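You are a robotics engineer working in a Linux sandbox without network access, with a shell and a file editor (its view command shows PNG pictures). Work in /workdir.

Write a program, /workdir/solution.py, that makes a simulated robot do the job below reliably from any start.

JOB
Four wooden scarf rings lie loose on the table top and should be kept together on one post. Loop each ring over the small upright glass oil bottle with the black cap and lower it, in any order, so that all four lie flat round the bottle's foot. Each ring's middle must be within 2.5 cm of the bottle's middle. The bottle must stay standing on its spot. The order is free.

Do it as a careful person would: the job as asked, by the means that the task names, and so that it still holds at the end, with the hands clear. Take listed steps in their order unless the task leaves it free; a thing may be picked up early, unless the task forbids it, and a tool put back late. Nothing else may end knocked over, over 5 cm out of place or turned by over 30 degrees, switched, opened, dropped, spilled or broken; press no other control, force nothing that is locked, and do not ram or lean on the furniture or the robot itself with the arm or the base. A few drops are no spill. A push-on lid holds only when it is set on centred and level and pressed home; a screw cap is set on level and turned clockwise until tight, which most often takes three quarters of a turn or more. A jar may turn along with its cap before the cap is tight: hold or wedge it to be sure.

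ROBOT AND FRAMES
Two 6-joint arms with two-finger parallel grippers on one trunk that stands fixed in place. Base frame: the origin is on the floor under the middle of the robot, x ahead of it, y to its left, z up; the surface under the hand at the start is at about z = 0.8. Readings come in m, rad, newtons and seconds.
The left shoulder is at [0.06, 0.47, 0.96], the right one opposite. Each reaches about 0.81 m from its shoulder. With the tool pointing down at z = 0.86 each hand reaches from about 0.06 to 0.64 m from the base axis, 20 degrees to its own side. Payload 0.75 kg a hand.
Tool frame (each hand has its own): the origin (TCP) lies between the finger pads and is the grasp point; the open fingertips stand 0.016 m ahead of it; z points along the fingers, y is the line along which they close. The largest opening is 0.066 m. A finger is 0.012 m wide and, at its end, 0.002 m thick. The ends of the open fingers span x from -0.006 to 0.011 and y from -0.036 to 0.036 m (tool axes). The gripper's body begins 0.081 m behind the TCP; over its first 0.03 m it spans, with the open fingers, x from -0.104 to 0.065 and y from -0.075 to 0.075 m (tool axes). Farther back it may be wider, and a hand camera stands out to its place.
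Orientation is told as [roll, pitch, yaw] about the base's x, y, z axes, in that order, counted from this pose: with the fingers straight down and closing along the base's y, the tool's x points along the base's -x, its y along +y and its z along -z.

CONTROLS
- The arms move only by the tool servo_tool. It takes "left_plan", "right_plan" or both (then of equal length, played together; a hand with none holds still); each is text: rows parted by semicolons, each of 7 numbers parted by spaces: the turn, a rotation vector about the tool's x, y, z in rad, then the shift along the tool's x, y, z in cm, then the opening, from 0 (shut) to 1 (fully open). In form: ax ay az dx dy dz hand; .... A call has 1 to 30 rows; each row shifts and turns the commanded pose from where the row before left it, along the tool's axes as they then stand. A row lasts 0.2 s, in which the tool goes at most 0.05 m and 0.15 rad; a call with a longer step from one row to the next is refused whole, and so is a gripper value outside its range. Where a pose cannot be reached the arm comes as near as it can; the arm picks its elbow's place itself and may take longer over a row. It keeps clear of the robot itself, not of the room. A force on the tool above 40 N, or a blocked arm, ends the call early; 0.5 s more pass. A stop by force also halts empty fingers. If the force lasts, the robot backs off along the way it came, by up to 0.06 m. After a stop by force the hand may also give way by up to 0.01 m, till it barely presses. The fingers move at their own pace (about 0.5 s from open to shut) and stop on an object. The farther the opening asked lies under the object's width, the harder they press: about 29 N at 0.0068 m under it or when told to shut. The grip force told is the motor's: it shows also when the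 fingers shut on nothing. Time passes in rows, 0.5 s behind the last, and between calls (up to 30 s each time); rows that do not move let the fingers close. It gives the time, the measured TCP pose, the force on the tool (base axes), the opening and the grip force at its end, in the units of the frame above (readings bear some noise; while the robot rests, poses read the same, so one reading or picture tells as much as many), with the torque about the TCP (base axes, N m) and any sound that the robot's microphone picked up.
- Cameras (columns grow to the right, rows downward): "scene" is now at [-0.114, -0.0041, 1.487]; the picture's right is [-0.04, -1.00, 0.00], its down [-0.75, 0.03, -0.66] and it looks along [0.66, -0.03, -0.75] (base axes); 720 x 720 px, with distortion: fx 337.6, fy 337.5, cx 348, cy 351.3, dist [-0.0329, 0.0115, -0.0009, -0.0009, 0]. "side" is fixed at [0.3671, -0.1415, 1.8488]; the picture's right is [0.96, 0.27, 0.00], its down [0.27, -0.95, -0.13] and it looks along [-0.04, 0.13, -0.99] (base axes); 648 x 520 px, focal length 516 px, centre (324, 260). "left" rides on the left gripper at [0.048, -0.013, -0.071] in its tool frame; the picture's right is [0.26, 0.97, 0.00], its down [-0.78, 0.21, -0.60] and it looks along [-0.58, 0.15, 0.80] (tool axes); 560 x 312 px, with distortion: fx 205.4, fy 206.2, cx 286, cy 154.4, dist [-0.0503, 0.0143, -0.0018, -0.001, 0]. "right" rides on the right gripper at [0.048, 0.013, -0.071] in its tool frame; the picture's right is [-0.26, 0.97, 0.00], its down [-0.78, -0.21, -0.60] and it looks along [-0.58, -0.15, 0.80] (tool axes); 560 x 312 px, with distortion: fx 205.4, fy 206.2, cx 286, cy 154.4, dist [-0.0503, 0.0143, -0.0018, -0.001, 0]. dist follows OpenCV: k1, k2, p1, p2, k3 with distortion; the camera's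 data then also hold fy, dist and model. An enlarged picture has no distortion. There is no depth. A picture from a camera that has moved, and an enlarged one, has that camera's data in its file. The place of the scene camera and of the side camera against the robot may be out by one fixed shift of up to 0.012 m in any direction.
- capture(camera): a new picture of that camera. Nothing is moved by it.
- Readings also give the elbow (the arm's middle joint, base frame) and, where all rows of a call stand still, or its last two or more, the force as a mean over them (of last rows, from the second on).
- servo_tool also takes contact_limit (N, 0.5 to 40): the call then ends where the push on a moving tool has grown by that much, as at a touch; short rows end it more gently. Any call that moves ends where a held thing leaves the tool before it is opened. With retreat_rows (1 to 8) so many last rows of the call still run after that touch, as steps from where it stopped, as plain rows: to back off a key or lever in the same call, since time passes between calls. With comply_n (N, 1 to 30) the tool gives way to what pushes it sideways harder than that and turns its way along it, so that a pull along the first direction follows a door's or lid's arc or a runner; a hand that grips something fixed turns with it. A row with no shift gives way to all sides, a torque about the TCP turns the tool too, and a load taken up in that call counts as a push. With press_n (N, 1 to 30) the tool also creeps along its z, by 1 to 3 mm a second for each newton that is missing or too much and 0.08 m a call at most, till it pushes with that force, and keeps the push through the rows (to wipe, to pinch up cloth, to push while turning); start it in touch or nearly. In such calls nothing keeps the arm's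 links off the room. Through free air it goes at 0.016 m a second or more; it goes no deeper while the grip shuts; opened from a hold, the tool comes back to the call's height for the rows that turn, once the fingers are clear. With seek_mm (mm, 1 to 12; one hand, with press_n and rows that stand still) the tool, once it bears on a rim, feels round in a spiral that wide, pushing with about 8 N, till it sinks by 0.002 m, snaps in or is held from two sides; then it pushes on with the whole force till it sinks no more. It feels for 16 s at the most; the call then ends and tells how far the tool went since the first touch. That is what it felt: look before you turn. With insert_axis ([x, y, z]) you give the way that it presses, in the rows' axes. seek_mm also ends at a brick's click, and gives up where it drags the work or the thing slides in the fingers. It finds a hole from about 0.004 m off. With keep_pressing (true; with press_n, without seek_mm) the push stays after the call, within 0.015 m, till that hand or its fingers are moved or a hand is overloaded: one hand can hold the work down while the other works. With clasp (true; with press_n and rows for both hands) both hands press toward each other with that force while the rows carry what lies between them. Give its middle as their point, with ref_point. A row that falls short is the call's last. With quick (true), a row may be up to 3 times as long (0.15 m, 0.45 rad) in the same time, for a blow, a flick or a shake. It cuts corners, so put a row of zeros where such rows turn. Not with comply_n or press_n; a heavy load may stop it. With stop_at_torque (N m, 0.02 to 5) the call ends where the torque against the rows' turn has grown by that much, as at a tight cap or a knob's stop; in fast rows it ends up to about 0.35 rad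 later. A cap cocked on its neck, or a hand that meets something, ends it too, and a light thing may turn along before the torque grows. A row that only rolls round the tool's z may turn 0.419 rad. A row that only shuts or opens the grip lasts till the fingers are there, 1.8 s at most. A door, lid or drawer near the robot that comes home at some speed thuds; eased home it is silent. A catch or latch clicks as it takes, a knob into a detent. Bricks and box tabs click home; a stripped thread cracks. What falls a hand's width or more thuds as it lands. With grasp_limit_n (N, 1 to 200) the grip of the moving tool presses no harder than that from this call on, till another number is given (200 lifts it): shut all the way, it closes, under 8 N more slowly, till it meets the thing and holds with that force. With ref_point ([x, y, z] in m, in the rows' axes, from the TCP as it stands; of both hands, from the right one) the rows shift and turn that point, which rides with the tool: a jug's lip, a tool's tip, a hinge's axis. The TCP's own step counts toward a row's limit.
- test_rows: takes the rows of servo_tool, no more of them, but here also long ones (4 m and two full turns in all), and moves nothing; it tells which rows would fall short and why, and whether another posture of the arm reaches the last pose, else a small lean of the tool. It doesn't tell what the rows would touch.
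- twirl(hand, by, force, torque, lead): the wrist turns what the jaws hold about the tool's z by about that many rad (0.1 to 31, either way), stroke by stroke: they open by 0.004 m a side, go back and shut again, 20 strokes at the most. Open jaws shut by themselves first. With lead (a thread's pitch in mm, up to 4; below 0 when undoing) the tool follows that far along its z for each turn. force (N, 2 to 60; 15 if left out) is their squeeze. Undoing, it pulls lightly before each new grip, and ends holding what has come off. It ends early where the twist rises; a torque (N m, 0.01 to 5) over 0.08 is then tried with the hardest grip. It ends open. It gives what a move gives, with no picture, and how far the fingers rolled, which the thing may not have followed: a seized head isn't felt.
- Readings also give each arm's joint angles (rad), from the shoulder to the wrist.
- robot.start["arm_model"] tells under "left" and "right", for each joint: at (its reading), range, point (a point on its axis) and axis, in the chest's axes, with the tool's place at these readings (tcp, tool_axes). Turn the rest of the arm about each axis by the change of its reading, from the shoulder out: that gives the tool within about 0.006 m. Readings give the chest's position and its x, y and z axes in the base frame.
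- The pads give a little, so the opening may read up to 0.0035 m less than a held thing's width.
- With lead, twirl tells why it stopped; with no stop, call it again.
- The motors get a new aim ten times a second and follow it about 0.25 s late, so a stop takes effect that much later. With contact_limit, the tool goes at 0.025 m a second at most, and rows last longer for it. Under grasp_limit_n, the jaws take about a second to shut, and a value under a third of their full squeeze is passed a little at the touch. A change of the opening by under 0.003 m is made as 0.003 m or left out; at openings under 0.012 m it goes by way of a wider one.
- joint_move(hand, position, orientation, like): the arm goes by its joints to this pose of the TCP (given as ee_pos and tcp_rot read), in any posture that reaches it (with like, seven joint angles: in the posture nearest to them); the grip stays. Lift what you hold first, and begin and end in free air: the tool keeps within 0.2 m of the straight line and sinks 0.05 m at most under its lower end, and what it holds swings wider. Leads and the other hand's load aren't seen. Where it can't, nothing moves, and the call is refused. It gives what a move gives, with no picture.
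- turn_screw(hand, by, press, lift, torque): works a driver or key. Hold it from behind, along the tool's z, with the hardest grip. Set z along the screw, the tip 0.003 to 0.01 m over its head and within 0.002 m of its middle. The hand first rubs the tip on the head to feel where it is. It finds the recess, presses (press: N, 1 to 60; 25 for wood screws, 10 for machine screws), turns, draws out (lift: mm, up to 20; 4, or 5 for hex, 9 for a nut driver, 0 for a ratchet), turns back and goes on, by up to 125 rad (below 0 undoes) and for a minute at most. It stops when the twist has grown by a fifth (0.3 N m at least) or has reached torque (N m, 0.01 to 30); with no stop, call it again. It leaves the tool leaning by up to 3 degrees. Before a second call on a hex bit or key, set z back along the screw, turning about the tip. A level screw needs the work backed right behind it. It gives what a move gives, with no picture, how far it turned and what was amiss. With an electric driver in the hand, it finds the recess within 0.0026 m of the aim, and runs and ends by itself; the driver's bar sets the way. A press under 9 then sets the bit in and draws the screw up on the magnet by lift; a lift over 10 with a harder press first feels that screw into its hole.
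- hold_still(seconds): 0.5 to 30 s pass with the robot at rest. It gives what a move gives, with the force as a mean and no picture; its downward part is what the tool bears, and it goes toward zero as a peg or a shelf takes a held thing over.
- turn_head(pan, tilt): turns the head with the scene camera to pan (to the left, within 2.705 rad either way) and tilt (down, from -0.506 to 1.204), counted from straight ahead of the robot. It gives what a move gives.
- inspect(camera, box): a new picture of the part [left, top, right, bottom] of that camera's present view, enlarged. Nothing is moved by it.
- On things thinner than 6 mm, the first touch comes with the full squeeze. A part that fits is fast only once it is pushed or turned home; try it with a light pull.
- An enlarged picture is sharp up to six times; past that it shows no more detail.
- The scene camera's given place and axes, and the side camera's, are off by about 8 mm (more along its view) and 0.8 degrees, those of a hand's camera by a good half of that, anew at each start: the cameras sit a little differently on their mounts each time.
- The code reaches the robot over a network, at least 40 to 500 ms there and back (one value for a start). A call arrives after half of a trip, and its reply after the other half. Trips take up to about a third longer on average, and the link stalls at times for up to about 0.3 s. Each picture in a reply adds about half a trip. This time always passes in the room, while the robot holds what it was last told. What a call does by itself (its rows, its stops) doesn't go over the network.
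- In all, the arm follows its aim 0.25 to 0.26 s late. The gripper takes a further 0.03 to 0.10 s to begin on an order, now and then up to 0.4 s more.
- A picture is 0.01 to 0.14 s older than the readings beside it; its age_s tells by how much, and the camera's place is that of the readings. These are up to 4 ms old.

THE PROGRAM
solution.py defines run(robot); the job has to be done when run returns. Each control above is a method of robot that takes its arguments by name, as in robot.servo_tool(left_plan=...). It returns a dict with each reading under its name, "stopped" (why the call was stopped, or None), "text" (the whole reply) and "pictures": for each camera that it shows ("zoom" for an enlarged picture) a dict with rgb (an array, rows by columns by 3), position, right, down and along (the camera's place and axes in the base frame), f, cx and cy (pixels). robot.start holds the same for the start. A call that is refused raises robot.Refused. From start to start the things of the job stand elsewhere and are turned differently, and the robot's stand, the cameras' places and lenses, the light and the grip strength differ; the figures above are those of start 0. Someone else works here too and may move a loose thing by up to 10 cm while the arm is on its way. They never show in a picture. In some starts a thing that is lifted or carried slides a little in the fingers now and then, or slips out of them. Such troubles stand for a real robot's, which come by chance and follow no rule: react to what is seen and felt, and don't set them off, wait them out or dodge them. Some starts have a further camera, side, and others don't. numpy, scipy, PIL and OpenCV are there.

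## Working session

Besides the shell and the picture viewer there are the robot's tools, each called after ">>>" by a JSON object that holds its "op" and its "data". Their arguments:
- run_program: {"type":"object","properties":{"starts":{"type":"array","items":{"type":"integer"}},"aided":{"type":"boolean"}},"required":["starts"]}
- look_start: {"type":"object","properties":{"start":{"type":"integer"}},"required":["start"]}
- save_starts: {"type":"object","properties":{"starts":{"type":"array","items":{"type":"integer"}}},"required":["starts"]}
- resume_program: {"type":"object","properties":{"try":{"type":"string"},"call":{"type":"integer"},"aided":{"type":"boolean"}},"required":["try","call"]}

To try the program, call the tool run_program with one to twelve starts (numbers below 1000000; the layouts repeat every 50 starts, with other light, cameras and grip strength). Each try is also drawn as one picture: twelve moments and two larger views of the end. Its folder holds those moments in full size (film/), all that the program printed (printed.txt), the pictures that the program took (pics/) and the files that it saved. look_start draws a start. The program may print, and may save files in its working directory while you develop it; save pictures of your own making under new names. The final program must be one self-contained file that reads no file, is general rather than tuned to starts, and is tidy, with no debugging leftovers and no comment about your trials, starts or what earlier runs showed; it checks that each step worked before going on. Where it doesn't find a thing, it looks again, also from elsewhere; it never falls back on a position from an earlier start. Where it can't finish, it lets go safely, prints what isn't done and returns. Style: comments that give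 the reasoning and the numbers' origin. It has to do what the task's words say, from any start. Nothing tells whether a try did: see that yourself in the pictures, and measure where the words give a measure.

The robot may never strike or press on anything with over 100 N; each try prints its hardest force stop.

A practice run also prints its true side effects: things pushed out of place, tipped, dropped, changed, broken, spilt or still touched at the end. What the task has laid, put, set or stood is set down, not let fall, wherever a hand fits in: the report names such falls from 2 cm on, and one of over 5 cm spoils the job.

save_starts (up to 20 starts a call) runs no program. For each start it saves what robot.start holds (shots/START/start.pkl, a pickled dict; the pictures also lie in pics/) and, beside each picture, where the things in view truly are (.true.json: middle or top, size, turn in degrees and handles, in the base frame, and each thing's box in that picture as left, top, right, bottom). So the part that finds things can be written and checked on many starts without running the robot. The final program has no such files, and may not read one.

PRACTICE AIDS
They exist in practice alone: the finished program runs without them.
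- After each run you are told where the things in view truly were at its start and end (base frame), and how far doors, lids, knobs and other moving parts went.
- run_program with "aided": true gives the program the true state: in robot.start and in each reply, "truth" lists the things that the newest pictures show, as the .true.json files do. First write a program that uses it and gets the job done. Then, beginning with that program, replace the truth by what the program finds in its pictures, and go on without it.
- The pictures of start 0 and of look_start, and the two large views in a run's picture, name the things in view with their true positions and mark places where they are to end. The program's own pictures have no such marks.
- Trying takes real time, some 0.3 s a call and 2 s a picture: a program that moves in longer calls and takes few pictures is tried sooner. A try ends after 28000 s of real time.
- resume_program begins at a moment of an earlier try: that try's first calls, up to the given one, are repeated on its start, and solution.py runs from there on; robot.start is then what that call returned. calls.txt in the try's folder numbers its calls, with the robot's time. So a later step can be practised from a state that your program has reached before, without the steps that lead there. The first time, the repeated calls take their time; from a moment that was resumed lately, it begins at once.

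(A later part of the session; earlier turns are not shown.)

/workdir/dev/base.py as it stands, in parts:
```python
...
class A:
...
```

View /workdir/dev/m1.png

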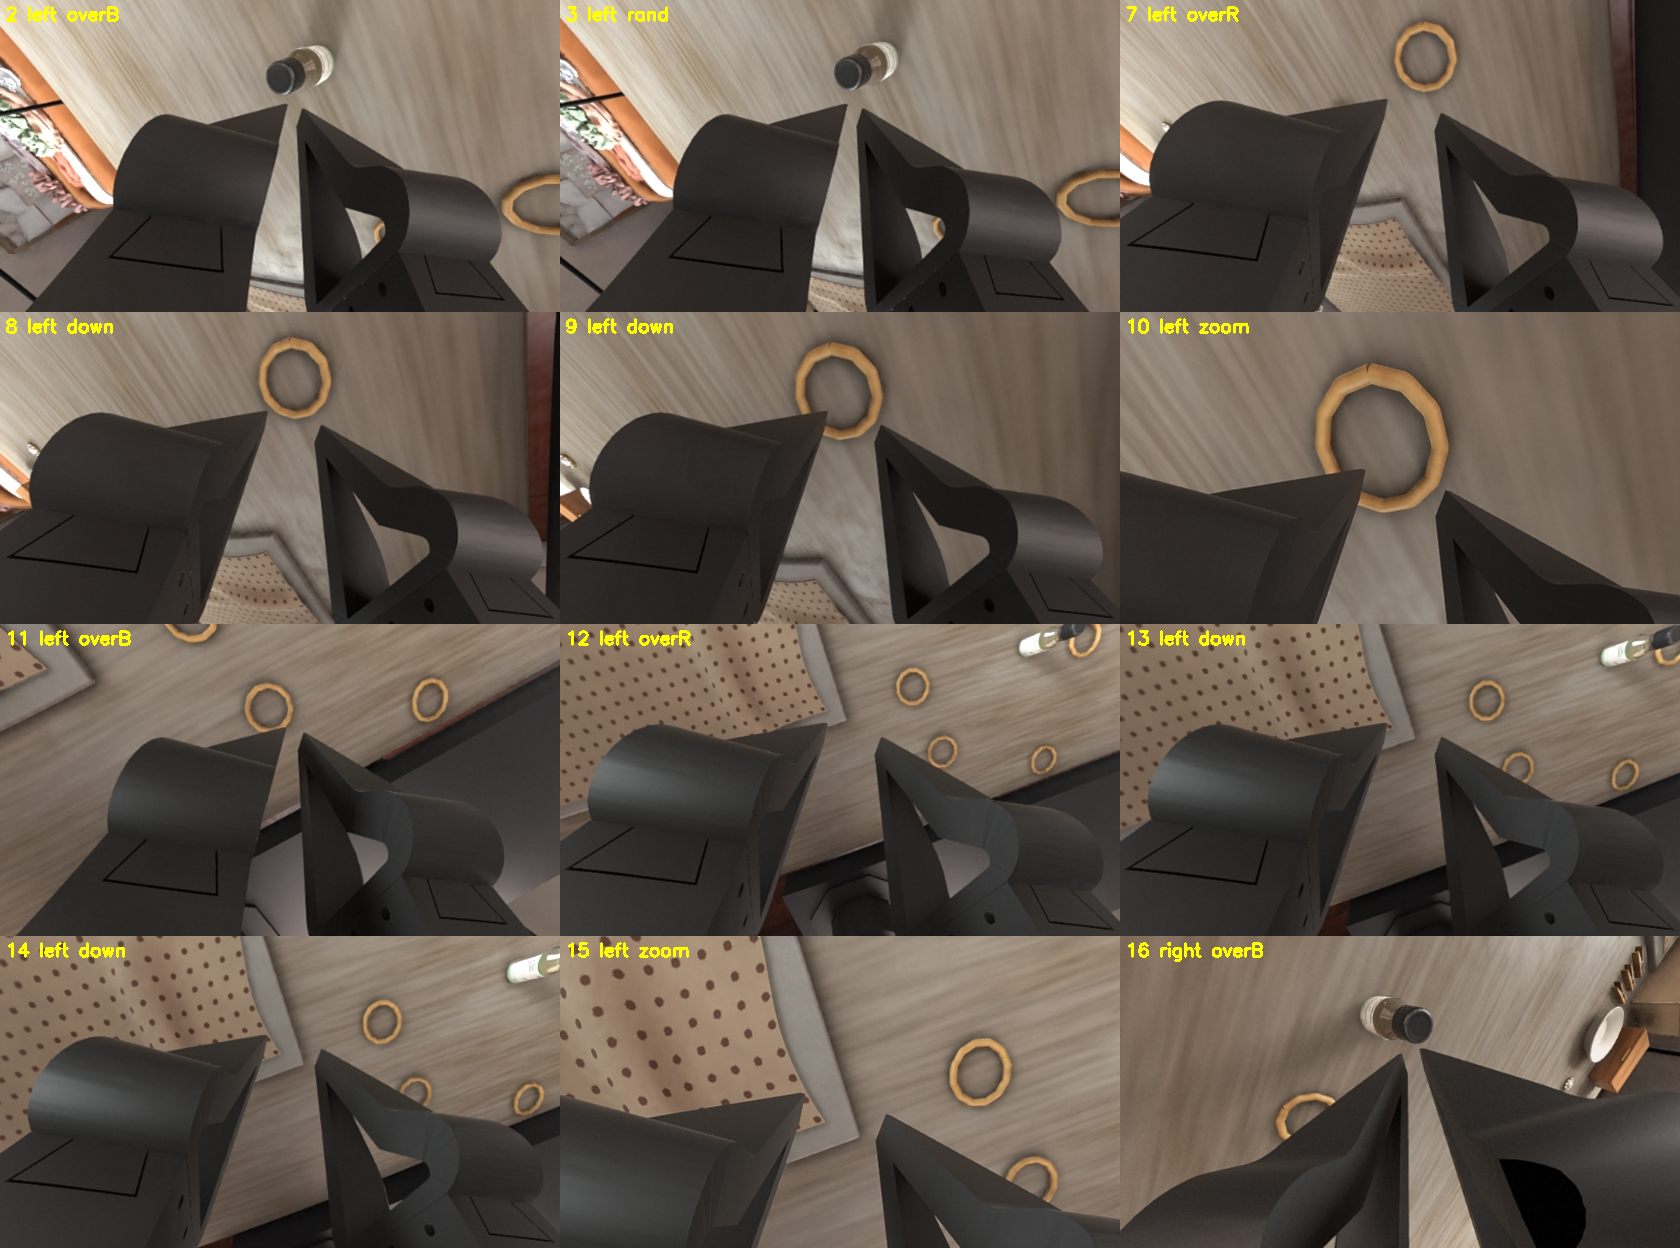

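```bash
cd /workdir; cat > dev/kin.py <<'E'
import numpy as np
from scipy.spatial.transform import Rotation as Rot
R0=np.diag([-1.,1,-1])
J6=[0,1,3,4,5,6]
class Kin:
    def __init__(s,start,h):
        m=start['arm_model'][h]; c=np.array(start['chest position']); C=np.array(start['chest axes']).T
        s.q0=np.array(m['at'])[J6]; s.lim=np.array(m['range'])[J6]
        s.pt=np.array(m['point'])[J6]@C.T+c; ax=np.array(m['axis'])[J6]@C.T; s.ax=ax/np.linalg.norm(ax,axis=1)[:,None]
        s.p0=C@np.array(m['tcp'])+c; s.R0=Rot.from_matrix(C@np.array(m['tool_axes']).T).as_matrix()
    def fk(s,q):
        R=np.eye(3);t=np.zeros(3);P=[];A=[]
        for i in range(6):
            P.append(R@s.pt[i]+t);A.append(R@s.ax[i])
            Ri=Rot.from_rotvec(s.ax[i]*(q[i]-s.q0[i])).as_matrix()
            t=t+R@(s.pt[i]-Ri@s.pt[i]);R=R@Ri
        p=R@s.p0+t;P=np.array(P);A=np.array(A)
        return p,R@s.R0,np.vstack([np.cross(A,p-P).T,A.T]),P
    def ik(s,p,R,q):
        q=np.array(q,float)
        for _ in range(30):
            p1,R1,J,_=s.fk(q)
            e=np.r_[p-p1,Rot.from_matrix(R@R1.T).as_rotvec()]
            if np.abs(e).max()<1e-6: break
            q+=np.linalg.solve(J.T@J+1e-7*np.eye(6),J.T@e)
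        return q
E
cat > dev/fitarm.py <<'E'
import pickle,sys,numpy as np
sys.path.insert(0,'dev'); from kin import *
np.set_printoptions(precision=2,suppress=True,linewidth=200)
for run in sys.argv[1:]:
    D=pickle.load(open(run+'/log.pkl','rb'))
    for h in ('left','right'):
        k=Kin(D['start'],h); print(run,h); qp=None
        for l in D['log']:
            if l['kind']!='move' or l['h']!=h: continue
            r=l['r']; q=np.array(r[h+'_joint angles'])[J6]
            p,R,J,_=k.fk(q)
            pe=np.array(r[h+'_ee_pos'])
            if np.linalg.norm(pe-l['p'])>0.03: continue
            Re=Rot.from_euler('xyz',r[h+'_tcp_rot']).as_matrix()@R0
            qc=k.ik(l['p'],l['R'],q)
            W=np.r_[r.get(h+'_mean force',r[h+'_wrist_force']),r[h+'_wrist_torque']]
            tau=J.T@W
            print(f"{l['tag']:6s}",'fk',((p-pe)*1000).round(1),'q',q,'dq',((q-qp)*1000).round(0) if qp is not None else '','e',((qc-q)*1000).round(0),'tau',tau)
            qp=q
E
python3 dev/fitarm.py runs/005_start0 | cut -c1-210
```

```text
runs/005_start0 left
park   fk [ 0.2 -0.4 -0.1] q [ 0.34 -0.51  2.08  0.01  1.57  0.34] dq  e [ 9. -9.  8. -7.  4.  8.] tau [ 0.18 -0.39 -4.    0.16 -2.51  0.05]
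turn   fk [ 0.  -0.   0.1] q [-0.04 -0.78  2.32  0.41  1.32  0.6 ] dq [-382. -269.  232.  403. -251.  258.] e [ 21.  -4.  -1. -21.  -6.  29.] tau [-0.24 -0.29 -3.51  0.58 -1.53 -0.07]
overB  fk [0.4 0.2 0.7] q [0.87 0.63 1.11 0.   0.91 1.57] dq [  912.  1408. -1206.  -407.  -407.   964.] e [ 4.  3.  3. -2.  0.  3.] tau [-0.18  2.36  5.95 -0.    3.78  0.01]
rand   fk [0.1 0.1 0.1] q [ 0.88  0.63  1.06 -0.03  0.96  1.59] dq [  9.   4. -49. -33.  51.  27.] e [  4. -11.   5.  -3.  -4.   7.] tau [-0.57  3.03  5.41 -0.    3.28  0.04]
rand   fk [-0.2  0.1  0.1] q [0.84 0.63 1.15 0.04 0.85 1.52] dq [ -43.   -2.   89.   68. -110.  -71.] e [ -4. -33.   9.   6.  -7. -10.] tau [ 0.44 -0.78 -5.59  0.11 -3.88 -0.  ]
rand   fk [ 0.  -0.1  0.5] q [ 0.92  0.57  1.25 -0.01  0.82  1.6 ] dq [ 75. -56. 100. -50. -33.  80.] e [  6. -28.   5.  -6.  -1.   7.] tau [-0.42 -0.39 -5.68 -0.03 -3.86  0.06]
rand   fk [-0.  -0.2 -0.4] q [ 0.88  0.61  1.09 -0.06  0.98  1.59] dq [ -39.   35. -161.  -49.  162.   -9.] e [ 1.  4.  2. -5. -4. -0.] tau [-0.23  2.19  6.03  0.19  3.99  0.09]
rand   fk [-0.2 -0.2  0.2] q [0.86 0.62 1.09 0.02 0.9  1.55] dq [-16.   9.   5.  80. -78. -40.] e [ -1.   6.  14.  -0. -20.   1.] tau [ 0.63 -1.81 -0.27  0.05  0.64 -0.05]
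rand   fk [ 0.   0.6 -1.1] q [ 0.9   0.62  1.09 -0.02  0.97  1.61] dq [ 37.   2.  -1. -40.  68.  60.] e [ 7. -6. -3. -8.  3.  6.] tau [-0.53  1.54  2.86 -0.08  1.61  0.01]
rand   fk [ 0.2  0.2 -0.5] q [ 0.92  0.62  1.06 -0.13  1.    1.7 ] dq [  25.    0.  -34. -112.   31.   85.] e [ 6. -3.  4. -8. -4. 12.] tau [-0.82  2.57  5.82  0.15  3.75  0.07]
rand   fk [-0.6  0.1 -0.6] q [0.84 0.65 1.   0.04 1.02 1.61] dq [-82.  31. -55. 171.  25. -89.] e [-1.  4.  0. -4. -3.  2.] tau [ 0.34  2.73  6.6  -0.08  4.49 -0.02]
rand   fk [-0.2 -0.1  0.4] q [0.82 0.64 1.09 0.06 0.92 1.53] dq [ -18.   -7.   83.   20. -103.  -78.] e [ -1. -39.  23.  -2. -20.  -7.] tau [ 0.32 -0.61 -5.74  0.08 -4.26 -0.02]
rand   fk [-0.6 -0.2  0. ] q [ 0.9   0.59  1.17 -0.05  0.91  1.58] dq [  82.  -49.   79. -112.   -9.   50.] e [  5. -35.  11.  -9.  -5.   6.] tau [-0.3  -0.77 -6.09 -0.1  -4.31  0.05]
rand   fk [-0.3 -0.1 -0.1] q [0.9  0.63 1.01 0.02 1.   1.57] dq [  -9.   37. -157.   77.   89.   -8.] e [ -2.  11. -13.  -1.   4.   0.] tau [ 0.42  2.24  5.94 -0.04  4.11 -0.08]
rand   fk [-0.1 -0.1 -0.1] q [0.81 0.61 1.15 0.1  0.87 1.51] dq [ -80.  -19.  138.   73. -136.  -65.] e [ -0. -34.  11.  -2. -13.  -1.] tau [ 0.11 -0.44 -5.77  0.11 -4.15 -0.04]
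rand   fk [0.2 0.  0.3] q [0.87 0.62 1.04 0.   0.93 1.6 ] dq [  52.    8. -109.  -96.   68.   91.] e [ 5. 11. -7. -4. -1.  7.] tau [-0.17  2.1   5.46  0.02  3.65  0.02]
rand   fk [-0.1 -0.1  0.3] q [0.84 0.57 1.22 0.06 0.87 1.46] dq [ -27.  -54.  180.   61.  -65. -138.] e [ -4. -34.  18.   0. -11.  -4.] tau [ 0.16 -0.44 -5.77  0.09 -4.02  0.01]
overR  fk [-0.2 -0.   0.2] q [ 0.98 -0.01  2.04 -0.    0.77  1.57] dq [ 143. -576.  821.  -64.  -98.  113.] e [  0. -15.   7.   4.   0.  -5.] tau [-0.46 -0.03 -4.28 -0.07 -2.62  0.06]
down   fk [ 0.  -0.  -0.2] q [ 0.98  0.05  2.13 -0.01  0.6   1.57] dq [   0.   58.   89.   -2. -171.    0.] e [ 0. 15.  1.  6. -1. -6.] tau [-0.13 -2.23 -2.45 -0.06 -0.53 -0.  ]
down   fk [ 0.4 -0.1  0.5] q [ 0.98  0.14  2.17 -0.01  0.46  1.58] dq [   1.   94.   41.   -2. -136.    6.] e [ -1.  11.   8.   9.  -2. -12.] tau [-0.5  -2.41 -2.7  -0.06 -0.66  0.05]
up     fk [ 0.3 -0.2 -0. ] q [ 0.98 -0.07  1.92 -0.01  0.97  1.57] dq [   0. -218. -253.    2.  508.   -7.] e [ -1. -18.  -5.   6.   2.  -4.] tau [ 0.34  3.    2.58  0.09  0.1  -0.04]
turn   fk [ 0.   0.1 -0.2] q [ 1.02 -0.15  2.02 -0.09  0.8  -1.38] dq [   34.   -75.   107.   -88.  -176. -2955.] e [ -1. -13.   2.   1.   0.  -2.] tau [ 0.7  -0.04 -4.35  0.04 -2.57 -0.04]
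overB  fk [ 0.1  0.2 -0.2] q [ 0.88  0.62  1.13  0.    0.9  -1.57] dq [-137.  771. -896.   93.  108. -185.] e [ -3.   9. -13.  -1.   5.  -4.] tau [ 0.69  2.15  5.72  0.1   3.61 -0.02]
overR  fk [ 0.3  0.5 -0.5] q [ 0.98 -0.01  2.04 -0.    0.77 -1.57] dq [  96. -626.  910.   -3. -134.   -4.] e [  7. -19.   9.   2.   1.   0.] tau [-0.62  0.09 -4.29 -0.11 -2.75  0.05]
down   fk [0.2 0.  0. ] q [ 0.98  0.05  2.12 -0.01  0.61 -1.56] dq [   6.   57.   80.   -4. -164.    7.] e [ 1. 12. 13.  5. -7. -6.] tau [-0.45 -2.3  -2.45 -0.12 -0.49  0.  ]
down   fk [-0.   0.   0.4] q [ 0.98  0.14  2.16 -0.01  0.47 -1.56] dq [   0.   91.   47.   -2. -138.    2.] e [ 1. 11. 13.  7. -6. -8.] tau [-0.05 -2.25 -2.53 -0.02 -0.6   0.  ]
up     fk [ 0.1  0.1 -0.5] q [ 0.98 -0.07  1.92 -0.01  0.97 -1.56] dq [   1. -216. -249.    2.  504.   -2.] e [ -0. -20.  -3.   6.   2.  -7.] tau [-0.24  2.93  2.58 -0.08  0.18  0.01]
park   fk [-0.1  0.2 -0.1] q [ 0.35 -0.52  2.09  0.01  1.57  0.34] dq [-637. -442.  176.   17.  594. 1904.] e [  6.  -5.   1. -10.   5.  12.] tau [ 0.22 -0.1  -3.04  0.17 -2.19  0.02]
runs/005_start0 right
park   fk [-0.3 -0.2  0. ] q [ 0.34 -0.51  2.08  0.01  1.57  0.34] dq  e [ 11. -10.   7.  -9.   5.  10.] tau [ 0.06 -0.31 -4.45  0.03 -2.85  0.06]
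turn   fk [-0.1 -0.2 -0.4] q [-0.01 -0.79  2.32  0.38  1.3   0.7 ] dq [-351. -284.  236.  373. -266.  354.] e [ 22.  -7.   2. -22. -15.  29.] tau [-0.29 -0.28 -3.95  0.58 -1.77 -0.08]
overB  fk [ 0.4 -0.5 -0. ] q [0.81 0.45 1.41 0.01 0.79 1.56] dq [ 815. 1248. -910. -368. -511.  861.] e [  8.  12. -15. -13.   3.  12.] tau [-0.45  1.42  5.71 -0.05  3.32  0.05]
rand   fk [-0.3  0.4  0.2] q [0.82 0.43 1.45 0.06 0.74 1.49] dq [ 18. -23.  39.  47. -47. -66.] e [  6. -28.  -0.  -5.   2.  -1.] tau [-0.35  0.12 -5.52 -0.08 -3.54 -0.02]
rand   fk [ 0.5 -0.2  0.4] q [0.84 0.5  1.29 0.   0.89 1.55] dq [  12.   66. -163.  -58.  152.   57.] e [  7.  14. -16.  -9.   5.   8.] tau [-0.49  1.82  6.06  0.01  3.7   0.07]
rand   fk [-0.5  0.2  0.1] q [0.8  0.5  1.34 0.02 0.89 1.5 ] dq [-35.   0.  53.  13.  -6. -45.] e [  2. -19.   5. -14.  -2.   9.] tau [ 0.36 -1.33 -4.72  0.04 -2.81 -0.02]
rand   fk [ 0.1 -0.1  0. ] q [ 0.81  0.45  1.38 -0.03  0.87  1.54] dq [  5. -43.  40. -47. -19.  40.] e [  9. -36.  12. -18.  -8.  11.] tau [-0.29 -0.36 -6.04 -0.03 -4.    0.04]
rand   fk [-0.3  0.2 -0.1] q [ 0.86  0.44  1.45 -0.02  0.79  1.62] dq [ 53. -16.  70.  10. -78.  75.] e [  3. -34.  12.  -3.  -8.   4.] tau [-0.32  0.04 -5.88 -0.27 -3.86 -0.09]
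rand   fk [0.1 0.2 0.2] q [0.76 0.44 1.35 0.12 0.88 1.43] dq [ -96.    2. -103.  136.   87. -185.] e [-0.  4. -6. -3. -0. -1.] tau [ 0.53  2.29  5.89 -0.16  3.33 -0.01]
rand   fk [-0.2  0.7  0.4] q [ 0.83  0.52  1.23 -0.06  0.94  1.63] dq [  66.   78. -114. -174.   63.  199.] e [  7.   5.   2. -16.  -5.  10.] tau [-0.38  2.28  6.67  0.14  4.16  0.04]
rand   fk [ 0.5 -0.4  0.2] q [ 0.86  0.46  1.4  -0.09  0.82  1.65] dq [  33.  -54.  168.  -32. -117.   16.] e [  4. -37.  23.  -6. -16.  -3.] tau [-0.25  0.08 -5.63 -0.07 -3.74  0.14]
rand   fk [-0.2  0.3  0.3] q [0.8  0.5  1.27 0.12 0.89 1.47] dq [ -63.   40. -131.  215.   64. -178.] e [-2.  6.  1. -5. -1.  0.] tau [ 0.7   2.1   6.48 -0.21  3.96 -0.07]
rand   fk [ 0.2 -0.2  0.1] q [0.86 0.46 1.39 0.01 0.83 1.61] dq [  65.  -47.  122. -114.  -55.  137.] e [  5. -36.  16.  -7. -12.   6.] tau [-0.63 -0.05 -5.94 -0.05 -3.98  0.05]
rand   fk [-0.4  0.4 -0.4] q [0.81 0.46 1.4  0.01 0.78 1.5 ] dq [ -59.    2.   10.    2.  -56. -103.] e [ -2.  -4.  18.  -7. -18.   2.] tau [ 0.49 -2.04 -3.01  0.1  -1.27 -0.  ]
rand   fk [ 0.2  0.2 -0.1] q [ 0.83  0.46  1.38 -0.06  0.84  1.68] dq [ 28.   0. -26. -70.  61. 172.] e [ 5.  2. -5. -9.  1.  6.] tau [-0.54  2.32  5.83  0.06  3.21  0.05]
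rand   fk [-0.1  0.2  0.1] q [ 0.83  0.5   1.28 -0.06  0.95  1.61] dq [ -4.  45. -99.  -1. 117. -67.] e [-1.  9. -3. -9. -3.  2.] tau [0.07 2.14 6.56 0.18 4.03 0.02]
rand   fk [-0.3  0.5 -0.5] q [ 0.83  0.45  1.35 -0.04  0.88  1.66] dq [  0. -50.  78.  22. -75.  51.] e [  3. -33.  12.  -7.  -8.   6.] tau [ 0.35 -0.28 -5.95 -0.15 -3.99 -0.12]
overR  fk [-0.1 -0.5 -0.2] q [0.35 0.09 1.93 0.02 0.79 1.55] dq [-482. -361.  573.   56.  -86. -108.] e [  5. -24.   2. -18.   0.  17.] tau [ 0.41  0.15 -4.98  0.05 -2.88 -0.07]
down   fk [0.3 0.2 0.2] q [0.35 0.14 2.   0.02 0.63 1.55] dq [   2.   48.   75.    2. -160.    1.] e [  3.   9.   8. -20.  -2.  15.] tau [-0.3  -2.72 -2.94 -0.08 -0.71 -0.01]
down   fk [ 0.1 -0.4 -0.1] q [0.35 0.22 2.05 0.02 0.51 1.55] dq [   0.   82.   44.    3. -124.   -1.] e [  3.  10.  10. -22.  -6.  16.] tau [-0.25 -2.81 -3.   -0.13 -0.78 -0.06]
up     fk [ 0.1 -0.5 -0.2] q [0.35 0.03 1.81 0.02 0.99 1.56] dq [  -2. -197. -234.   -7.  476.    7.] e [  5. -21. -15. -16.   4.  10.] tau [0.11 3.63 3.12 0.05 0.34 0.03]
turn   fk [-0.2 -0.6  0. ] q [0.24 0.03 1.78 0.27 1.04 3.06] dq [-110.    4.  -35.  257.   51. 1504.] e [  -7.  -57.   97.   61. -133.  907.] tau [ 0.07 -1.52 -3.64  0.3  -1.62 -0.07]
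```

```bash
cd /workdir; cat > dev/vis.py <<'E'
import numpy as np, cv2
from scipy.spatial.transform import Rotation as Rot
UP=np.array([0,0,1.])
def unit(v): return v/np.linalg.norm(v,axis=-1,keepdims=True)
def turn(v): return Rot.from_rotvec(v).as_matrix()
class View:
    def __init__(s,pic):
        s.rgb=pic['rgb'].astype(np.float32)
        s.eye=np.array(pic['position'],float)
        s.axes=Rot.from_matrix(np.c_[pic['right'],pic['down'],pic['along']]).as_matrix()
        s.f=np.array([pic['f'],pic.get('fy',pic['f'])]); s.c=np.array([pic['cx'],pic['cy']])-0.5
        s.dist=np.array(pic.get('dist',np.zeros(5)))
    def project(s,X):
        d=(np.asarray(X)-s.eye)@s.axes
        z=np.maximum(d[...,2],1e-3); x=d[...,0]/z; y=d[...,1]/z
        k1,k2,p1,p2,k3=s.dist; r=np.minimum(x*x+y*y,4)
        g=1+r*(k1+r*(k2+r*k3))
        return np.stack([x*g+2*p1*x*y+p2*(r+2*x*x),y*g+p1*(r+2*y*y)+2*p2*x*y],-1)*s.f+s.c
def sample(img,uv):
    sh=uv.shape[:-1]; m=uv.reshape(-1,sh[-1],2).astype(np.float32)
    o=cv2.remap(img,m[...,0],m[...,1],cv2.INTER_LINEAR,borderMode=cv2.BORDER_CONSTANT,borderValue=(np.nan,)*4)
    return o.reshape(sh+o.shape[2:])
def warmth(view,X):
    rgb=cv2.GaussianBlur(view.rgb,(0,0),0.8)
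    a=np.linspace(0,2*np.pi,48,endpoint=False)
    pts=np.array(X)+np.array([[r*np.cos(t),r*np.sin(t),0] for r in (0.01,0.045,0.06) for t in a]).reshape(3,-1,3)
    s=sample(rgb,view.project(pts)).reshape(-1,3); s=s[np.isfinite(s[:,0])]
    s=s[s.sum(1)>np.median(s.sum(1))*0.8]
    k=np.median(s[:,0]/(s[:,2]+1))
    return (rgb[...,0]-k*rgb[...,2])/np.median(s[:,0])
RING_R=0.028; TUBE_R=0.0035
def ring_pts(R=None):
    R=R or RING_R
    a=np.arange(13)*np.pi/6; V=np.c_[np.cos(a),np.sin(a),0*a]*R
    t=np.array([0.14,0.38,0.62,0.86])[None,:,None]
    P=V[:-1,None]*(1-t)+V[1:,None]*t; T=np.repeat(unit(V[1:]-V[:-1])[:,None],4,1)
    return P.reshape(-1,3),T.reshape(-1,3)
def fit_ring(view,W,c,R,free=(1,1,1,1,1,1),reaches=(0.008,0.005,0.003,0.002,0.002),Rr=None,dbg=None):
    P,T=ring_pts(Rr); c=np.array(c,float); free=np.array(free,bool)
    for reach in reaches:
        X=c+P@R.T; sight=unit(X-view.eye); side=unit(np.cross(T@R.T,sight))
        step=0.00025; n=int(round(reach/step)); k=int(round(TUBE_R/step)); m=8
        off=np.arange(-n-k-m,n+k+m+1)*step
        prof=np.nan_to_num(sample(W,view.project(X[:,None]+side[:,None]*off[None,:,None])))
        cs=np.c_[np.zeros(len(P)),np.cumsum(prof,1)]
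        i=np.arange(2*n+1)+k+m
        mean=lambda a,b:(cs[:,i+b+1]-cs[:,i+a])/(b-a+1)
        lo=mean(-k,-k+m-1)-mean(-k-m,-k-1); hi=mean(k-m+1,k)-mean(k+1,k+m)
        sc=np.sqrt(np.clip(lo,0,None)*np.clip(hi,0,None))
        j=sc.argmax(1); best=sc.max(1); d=(j-n)*step
        w=np.clip(best/ max(np.percentile(best,80),0.08)*1.6-0.6,0,1)*(np.abs(j-n)<n)
        A=np.c_[side,np.cross(X-c,side)][:,free]
        x=np.zeros(free.sum()); 
        for _ in range(6):
            res=d-A@x; ww=w/(1+(res/(reach*0.25))**2)
            H=A.T@(A*ww[:,None])+np.diag((0.0003/np.array([.02,.02,.02,.3,.3,.3]))[free]**2)
            x=np.linalg.solve(H,A.T@(ww*d))
        xx=np.zeros(6); xx[free]=x; c=c+xx[:3]; R=turn(xx[3:])@R
    good=(w>0.3)&(np.abs(res)<0.0007)
    if dbg is not None: dbg.update(uv=view.project(X+side*d[:,None]),good=good,best=best)
    return c,R,good.mean(),np.sqrt(np.mean(res[good]**2)) if good.any() else 1
def fit_ring_any(view,W,c,R=np.eye(3),**kw):
    out=[fit_ring(view,W,c,R@turn(UP*a),**kw) for a in np.radians([0,10,20])]
    return max(out,key=lambda o:o[2]-o[3]*300)
def find_flat(view,W,c,half=0.04):
    g=np.arange(-half-0.04,half+0.04,0.001); G=np.stack(np.meshgrid(g,g,indexing='ij'),-1)
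    top=np.nan_to_num(sample(W,view.project(np.array(c)+np.dstack([G,0*G[...,0]]))))
    r=np.hypot(*np.mgrid[-40:41,-40:41]); a=np.abs(r-27.5)<4; b=(np.abs(r-27.5)>6)&(np.abs(r-27.5)<11)
    S=cv2.filter2D(top,-1,(a/a.sum()-b/b.sum()).astype(np.float32))[40:-40,40:-40]
    i,j=np.unravel_index(S.argmax(),S.shape)
    return np.array(c)+[g[i+40],g[j+40],0],S.max()
E
cat > dev/t1.py <<'E'
import pickle,json,sys,numpy as np
sys.path.insert(0,'dev'); from vis import *
np.set_printoptions(precision=2,suppress=True,linewidth=200)
# ring radius from the side camera: scale of the fitted layout against the true one
out=[]
for i in range(40):
    s=pickle.load(open(f'shots/{i}/start.pkl','rb')); v=View(s['pictures']['side'])
    T=[t for t in json.load(open(f'shots/{i}/pics/000_side.true.json'))['things'] if 'ring' in t['name']]
    A=[];B=[]
    for t in T:
        c=np.array(t['centre']);c[2]=0.8035; W=warmth(v,c); c0,sc=find_flat(v,W,c)
        c1,R,g,rms=fit_ring_any(v,W,c0,free=(1,1,1,0,0,1))
        if g<0.9: continue
        k=(c[2]-v.eye[2])/(c1[2]-v.eye[2]); A.append(v.eye+(c1-v.eye)*k);B.append((*c[:2],k*0.028))
    if len(A)<3: continue
    A=np.array(A)[:,:2];B=np.array(B)
    sc=np.linalg.norm(B[:,:2]-B[:,:2].mean(0))/np.linalg.norm(A-A.mean(0))
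    out+=list(B[:,2]*sc*1000)
print(np.mean(out),np.std(out),len(out))
for run in ('runs/005_start0','runs/005_start2'):
    D=pickle.load(open(run+'/log.pkl','rb'))
    rings=[t for t in D['start']['truth'] if 'ring' in t['name']]
    for l in D['log']:
        if l['kind']!='pic' or l['tag'] not in('overR','down','zoom'): continue
        v=View(l['pic']); p=np.array(l['r'][l['h']+'_ee_pos'])
        t=min(rings,key=lambda t:np.linalg.norm(np.array(t['centre'])[:2]-p[:2])); c=np.array(t['centre']);c[2]=0.8035
        if np.linalg.norm(c[:2]-p[:2])>0.05: continue
        W=warmth(v,c); c0,sc=find_flat(v,W,c); c1,R,g,rms=fit_ring_any(v,W,c0)
        n=R[:,2]; yaw=np.degrees(np.arctan2(R[1,0],R[0,0])); dyaw=(t['yaw']-yaw+15)%30-15
        C=turn(np.cross(n,UP)); C=turn(UP*np.radians(dyaw))@C
        ptrue=c+C@(p-c1)
        print(l['h'],l['tag'],'good %.2f rms %.2f'%(g,rms*1000),'seen-true',(c1-c)*1000,'rot err',np.degrees(Rot.from_matrix(C).as_rotvec()),'tcp true-read',(ptrue-p)*1000)
E
python3 dev/t1.py
```

```text
27.828319031949718 0.08046206032784138 95
left overR good 1.00 rms 0.10 seen-true [-0.26 -0.54  0.79] rot err [-1.03  2.38  4.03] tcp true-read [ 3.89  1.94 -0.68]
left down good 1.00 rms 0.05 seen-true [-3.17 -2.51  0.75] rot err [-1.73  2.2   4.08] tcp true-read [ 4.64  4.44 -1.16]
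left down good 0.92 rms 0.00 seen-true [-5.65 -4.34  1.01] rot err [-1.38  2.02  5.68] tcp true-read [ 4.64  4.52 -1.32]
left zoom good 0.92 rms 0.00 seen-true [-5.66 -4.27  1.16] rot err [-1.55  2.06  5.47] tcp true-read [ 4.78  4.65 -1.55]
left overR good 1.00 rms 0.09 seen-true [8.13 7.03 0.46] rot err [-1.8   2.64  4.02] tcp true-read [-3.36 -4.24 -0.16]
left down good 1.00 rms 0.12 seen-true [5.45 4.93 0.56] rot err [-1.85  2.91  5.25] tcp true-read [-2.42 -3.6  -0.23]
left down good 0.94 rms 0.08 seen-true [2.2  2.97 0.23] rot err [-1.72  2.69  4.6 ] tcp true-read [-1.26 -2.61 -0.09]
left zoom good 0.94 rms 0.06 seen-true [2.13 2.75 0.05] rot err [-1.6   2.4   5.04] tcp true-read [-1.63 -2.65  0.06]
right overR good 1.00 rms 0.11 seen-true [0.8  2.1  1.46] rot err [-2.74 -1.17  4.18] tcp true-read [-2.65  1.66 -1.62]
right down good 1.00 rms 0.07 seen-true [ 1.25 -0.26  1.96] rot err [-2.4  -1.12  4.53] tcp true-read [-2.41  1.74 -2.2 ]
right down good 0.92 rms 0.09 seen-true [ 1.93 -2.67  2.47] rot err [-2.39 -1.21  4.86] tcp true-read [-2.5   2.31 -2.85]
right zoom good 0.92 rms 0.05 seen-true [ 1.94 -2.77  2.4 ] rot err [-2.38 -0.9   4.49] tcp true-read [-2.28  2.61 -2.61]
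right overR good 0.96 rms 0.19 seen-true [-0.85  5.91  1.34] rot err [-3.24 -3.24  1.48] tcp true-read [-9.96  5.43 -0.11]
right down good 0.88 rms 0.20 seen-true [0.28 3.76 2.32] rot err [-2.86 -3.12  4.56] tcp true-read [-6.25  4.95 -0.1 ]
right down good 0.98 rms 0.22 seen-true [1.68 1.8  3.66] rot err [-3.09 -1.5   5.95] tcp true-read [-1.26  7.2  -1.17]
right zoom good 0.96 rms 0.09 seen-true [1.77 1.61 4.13] rot err [-2.41 -1.94  3.91] tcp true-read [-3.46  5.02 -1.89]
left overR good 1.00 rms 0.10 seen-true [-4.82 -7.53 -1.65] rot err [ 3.02 -0.05  0.06] tcp true-read [4.67 0.17 3.  ]
left down good 1.00 rms 0.08 seen-true [-3.11 -5.08 -1.54] rot err [ 2.72  0.27 -0.68] tcp true-read [3.88 0.59 2.82]
left down good 0.90 rms 0.04 seen-true [-1.92 -3.04 -1.5 ] rot err [ 1.83  0.38 -1.25] tcp true-read [2.81 1.59 2.37]
left zoom good 0.90 rms 0.04 seen-true [-1.92 -3.03 -1.27] rot err [ 1.63  0.37 -0.78] tcp true-read [2.61 1.62 2.05]
right overR good 1.00 rms 0.15 seen-true [ 0.06 -2.78 10.28] rot err [ 2.91  0.91 -3.44] tcp true-read [  0.03  -2.86 -11.7 ]
right down good 1.00 rms 0.10 seen-true [-1.02 -2.55 10.63] rot err [ 1.89  1.4  -3.69] tcp true-read [  1.22   0.35 -11.36]
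right down good 0.94 rms 0.06 seen-true [-2.18 -1.52 10.99] rot err [ 2.01  1.74 -3.82] tcp true-read [  1.7    0.52 -11.7 ]
right zoom good 0.94 rms 0.05 seen-true [-2.15 -1.73 11.11] rot err [ 1.79  1.87 -3.55] tcp true-read [  1.92   0.86 -11.68]
right overR good 1.00 rms 0.15 seen-true [  3.42 -10.77   6.62] rot err [-1.16  0.72 -4.49] tcp true-read [-3.16 14.52 -6.08]
right down good 1.00 rms 0.17 seen-true [  2.34 -11.2    6.83] rot err [-1.1   0.95 -3.29] tcp true-read [-1.86 13.81 -6.23]
right down good 1.00 rms 0.19 seen-true [  1.08 -11.37   7.31] rot err [-0.94  0.89 -1.82] tcp true-read [-0.79 12.65 -6.84]
right zoom good 0.98 rms 0.11 seen-true [  1.21 -11.68   8.  ] rot err [-0.5   0.97 -4.07] tcp true-read [-1.52 13.05 -7.64]
```

```bash
cd /workdir; python3 - <<'E'
import pickle,cv2,numpy as np
ims=[]
for i in (0,2,3,5,7,9,13,17):
    s=pickle.load(open(f'shots/{i}/start.pkl','rb'))
    for c in ('left','right'):
        im=s['pictures'][c]['rgb'][50:200,150:430,::-1]
        im=cv2.resize(im,None,fx=1.5,fy=1.5,interpolation=cv2.INTER_CUBIC)
        im=(255*(im/255.)**0.6).astype(np.uint8)
        cv2.putText(im,f'{i}{c}',(5,20),0,0.6,(0,255,255),2); ims.append(im)
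cv2.imwrite('dev/m1.png',np.vstack([np.hstack(ims[k:k+4]) for k in range(0,16,4)]))
E
```

```text
(no output)
```

View /workdir/dev/m1.png

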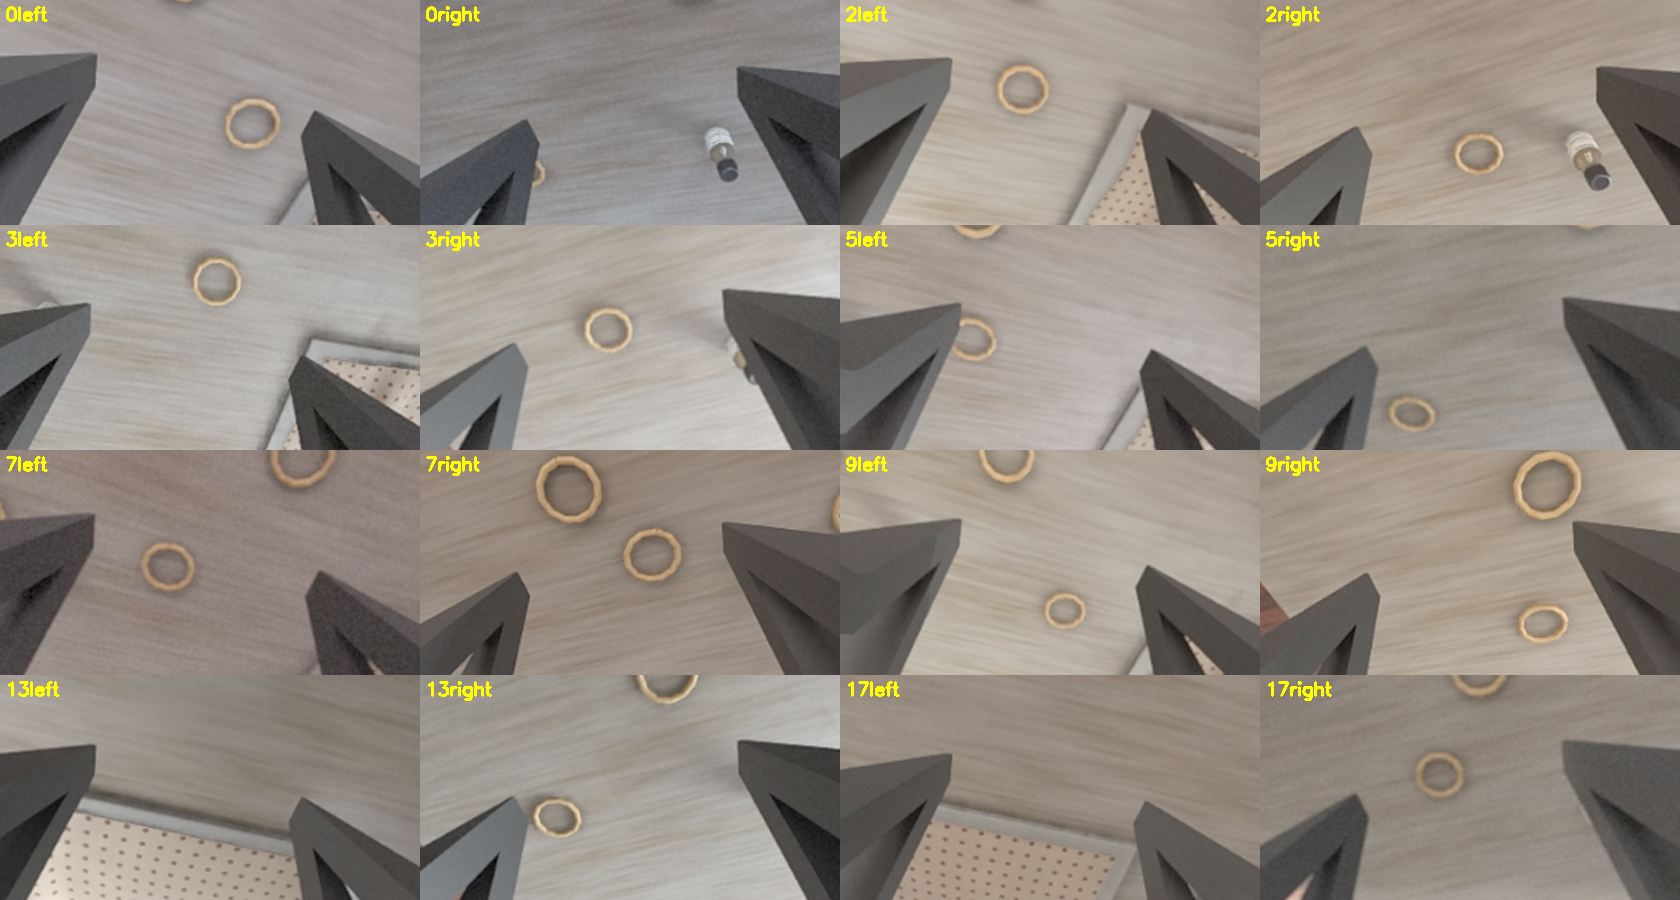

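```bash
cd /workdir; cat > dev/t2.py <<'E'
import pickle,json,sys,numpy as np
sys.path.insert(0,'dev'); from vis import *
from scipy.optimize import least_squares
np.set_printoptions(precision=2,suppress=True,linewidth=200)
R0=np.diag([-1.,1,-1])
def outline(par,w):
    xb,xc,yb,yc,zt,ax,ay,dx,dy=par
    P=[];T=[]
    for s in (-1,1):
        B=np.array([xb,s*(w/2+yb),zt]);C=np.array([xc,s*(w/2+yc),zt])
        A=B+np.array([ax,s*ay,-1])*0.03; D=C+np.array([dx,s*dy,-1])*0.03
        for a,b,t in ((A,B,np.linspace(0,.88,12)),(B,C,np.linspace(.25,.75,6)),(C,D,np.linspace(.1,1,12))):
            P+=list(a+t[:,None]*(b-a)); T+=[s*unit(b-a)]*len(t)
    return np.array(P),np.array(T)
def toolview(pic,r,h):
    v=View(pic); p=np.array(r[h+'_ee_pos']); R=Rot.from_euler('xyz',r[h+'_tcp_rot']).as_matrix()@R0
    v.eye=R.T@(v.eye-p); v.axes=R.T@v.axes; return v
def proj(v,x,P): return v.project(v.eye+(P-v.eye-x[:3])@turn(x[3:]))
def normals(v,x,P,T):
    uv=proj(v,x,P); t=unit(proj(v,x,P+T*1e-3)-uv); return uv,np.c_[-t[:,1],t[:,0]]
par=np.array([0.005,-0.005,0.0005,0,0.016,0.33,0.42,-0.3,0.03])
items=[]
for i in range(40):
    s=pickle.load(open(f'shots/{i}/start.pkl','rb'))
    for h in ('left','right'):
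        v=toolview(s['pictures'][h],s,h); G=np.log(cv2.GaussianBlur(v.rgb.mean(2),(0,0),0.8)+8)
        items.append(dict(v=v,G=G,w=s[h+'_grip_width'],x=None,i=i,h=h))
print(items[0]['v'].eye*1000,items[1]['v'].eye*1000,items[10]['v'].eye*1000,items[0]['v'].axes,items[10]['v'].axes)
sig=np.array([.005]*3+[0.008]*3)
for it in range(4):
    for I in items:
        v=I['v'];P,T=outline(par,I['w'])
        if it<2:
            g=np.arange(-0.014,0.0141,0.001); S=np.stack(np.meshgrid(g,g,g[::2],indexing='ij'),-1).reshape(-1,3)@v.axes.T
            uv=v.project(P[None]-S[:,None]); _,n=normals(v,np.zeros(6),P,T)
            c=np.nan_to_num(sample(I['G'],uv+n*2)-sample(I['G'],uv-n*2))
            sc=np.clip(c,-0.4,0.4).mean(1)
            if it==0 and I is items[0]: print(sc.max(),sc.min())
            I['x']=np.r_[S[np.abs(sc).argmax()],0,0,0]; I['sg']=np.sign(sc[np.abs(sc).argmax()])
        for reach in (5,3,2):
            uv,n=normals(v,I['x'],P,T); off=np.arange(-reach-1,reach+1.01,0.25)
            pr=np.nan_to_num(sample(np.exp(I['G']),uv[:,None]+n[:,None]*off[None,:,None]))
            d=(pr[:,8:]-pr[:,:-8])*I['sg']; j=d.argmax(1); E=uv+n*off[4:-4][j][:,None]
            I['E']=E;I['n']=n
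            f=lambda x:np.r_[((proj(v,x,P)-E)*n).sum(1)/0.4,x/sig]
            o=least_squares(f,I['x'],loss='soft_l1',x_scale=sig); I['x']=o.x; I['res']=o.fun[:-6]*0.4
    def F(z):
        P,T=outline(z[:9],0.066); out=[]
        for k,I in enumerate(items):
            x=z[9+6*k:15+6*k]; out+=[((proj(I['v'],x,P)-I['E'])*I['n']).sum(1)/0.4,x/sig]
        out.append([z[3]/0.0003,(z[4]-0.016)/0.001])
        return np.concatenate(out)
    z=np.r_[par,np.concatenate([I['x'] for I in items])]
    from scipy.sparse import lil_matrix
    sp=lil_matrix((66*80+2,len(z)));sp[:,:9]=1
    for k in range(80): sp[66*k:66*k+66,9+6*k:15+6*k]=1
    o=least_squares(F,z,jac_sparsity=sp,loss='soft_l1',x_scale=np.r_[[1e-3]*5,[.03]*4,np.tile(sig,80)],max_nfev=40); par=o.x[:9]
    for k,I in enumerate(items): I['x']=o.x[9+6*k:15+6*k]
    X=np.array([I['x'] for I in items])
    print(it,par[:5]*1000,par[5:].round(3).tolist(),'med res',np.median([np.abs(I['res']) for I in items]),'mean',X.mean(0)*1000,'std',X.std(0)*1000,'max',np.abs(X).max(0)*1000)
print([ (I['i'],I['h'],round(float(np.mean(np.abs(I['res'])<0.7)),2)) for I in items if np.mean(np.abs(I['res'])<0.7)<0.9], set(I['sg'] for I in items))
for k in (0,1,4,5): print(items[k]['i'],items[k]['h'],items[k]['x']*1000)
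E
time python3 dev/t2.py
```

```text
[ 48.67 -12.76 -71.28] [ 47.93  12.23 -70.76] [ 48.48 -12.32 -71.66] [[ 0.26 -0.78 -0.58]
 [ 0.97  0.21  0.15]
 [ 0.   -0.6   0.8 ]] [[ 0.26 -0.77 -0.58]
 [ 0.97  0.21  0.15]
 [-0.   -0.6   0.8 ]]
0.2797944 -0.059437506
0 [ 9.38  0.17  0.6   0.16 16.34] [0.229, 0.363, -0.417, 0.076] med res 0.7141458854794425 mean [-0.36  0.83 -0.02  4.68  7.72  4.26] std [ 4.44  4.46  4.85 26.18 28.78 19.35] max [ 14.25  17.93  18.1  131.09 118.47  90.07]
1 [ 9.59 -0.5   0.11 -0.14 15.66] [0.205, 0.426, -0.352, 0.092] med res 0.2901552780553568 mean [-0.09  0.12  0.47  0.58  0.5   0.46] std [3.63 2.67 5.2  4.7  4.51 5.42] max [ 8.87  7.39 15.91 17.82 12.05 11.82]
2 [ 9.67 -0.57 -0.01 -0.18 15.49] [0.201, 0.437, -0.332, 0.085] med res 0.19582679518654406 mean [-0.11  0.11  0.54  0.48  0.43  0.39] std [3.67 2.6  5.2  4.93 4.6  5.02] max [ 8.71  6.92 15.94 16.74 11.45 11.7 ]
3 [ 9.67 -0.58 -0.01 -0.18 15.5 ] [0.204, 0.43, -0.33, 0.084] med res 0.18051791079664037 mean [-0.1   0.1   0.54  0.44  0.37  0.29] std [3.66 2.6  5.21 4.87 4.71 5.02] max [ 8.63  6.74 15.99 14.54 13.49 14.5 ]
[] {np.float32(1.0)}
0 left [-4.43  1.27  2.63  2.59 -5.17 -6.8 ]
0 right [ 0.29 -2.09  0.13  1.6   3.19  3.43]
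2 left [-2.99 -2.07 -4.81  1.07 12.39 -0.3 ]
2 right [-3.08 -4.76 11.14 -4.81  5.46  1.13]
real	0m22.674s
user	0m21.476s
sys	0m1.596s
```

```bash
cd /workdir; cat > dev/t3.py <<'E'
import pickle,json,sys,numpy as np
sys.path.insert(0,'dev'); from vis import *
from scipy.optimize import least_squares
np.set_printoptions(precision=2,suppress=True,linewidth=200)
s=pickle.load(open('shots/0/start.pkl','rb')); v=View(s['pictures']['scene'])
T=[t for t in json.load(open('shots/0/pics/000_scene.true.json'))['things'] if 'ring' in t['name']]
X=[];U=[]
for t in T:
    c=np.array(t['centre']);c[2]=0.8035; W=warmth(v,c); c0,sc=find_flat(v,W,c)
    c1,R,g,rms=fit_ring_any(v,W,c0,free=(1,1,1,0,0,1),Rr=0.02783); X.append(c);U.append(v.project(c1)); print(c1-c,g)
X=np.array(X);U=np.array(U)
def proj(v,x,P): return v.project(v.eye+(P-v.eye-x[:3])@turn(x[3:]))
o=least_squares(lambda x:np.r_[((proj(v,x,X)-U)/0.2).ravel(),x/([.012]*3+[.014]*3)],np.zeros(6),x_scale=0.01); print(o.x*1000,o.fun)
z=json.load(open('runs/004_start0/pics/002_zoom.json')); z['rgb']=cv2.imread('runs/004_start0/pics/002_zoom.png')[...,::-1]
vz=View(z); im=(255*(z['rgb'][...,::-1]/255.)**0.6).astype(np.uint8).copy()
B=np.array([0.475,-0.03,0.8])
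a=np.linspace(0,2*np.pi,400)
def circ(r,h,b=B): return proj(vz,o.x,b+np.c_[r*np.cos(a),r*np.sin(a),0*a+h])
c=circ(0.016,0.0); print('foot',c.min(0),c.max(0))
for r,h in ((0.016,0.005),(0.016,0.04),(0.012,0.083),(0.012,0.065)):
    c=circ(r,h); print(r,h,c.min(0),c.max(0))
im=cv2.resize(im,None,fx=2,fy=2,interpolation=cv2.INTER_CUBIC)
for r,h in ((0.016,0.0),(0.016,0.005),(0.016,0.04),(0.012,0.083),(0.012,0.065)):
    for p in circ(r,h)[::6]: cv2.circle(im,tuple(np.round(p*2+0.5).astype(int)),1,(0,0,255),-1)
cv2.imwrite('dev/m1.png',im[400:1400,350:1000])
E
python3 dev/t3.py
```

```text
[ 0.02 -0.01  0.  ] 1.0
[ 0.01 -0.02 -0.  ] 0.9375
[ 0.01 -0.01  0.  ] 1.0
[ 0.01 -0.01  0.  ] 1.0
[-6.19  4.16 -2.78  2.37  4.73 15.24] [-0.08  0.01 -0.05 -0.05  0.01  0.06  0.09 -0.   -0.52  0.35 -0.23  0.17  0.34  1.09]
foot [249.03 529.08] [420.32 658.25]
0.016 0.005 [248.93 511.37] [420.94 640.67]
0.016 0.04 [248.2 383.2] [425.39 513.34]
0.012 0.083 [270.24 230.92] [408.23 329.13]
0.012 0.065 [270.29 302.87] [406.09 400.84]
```

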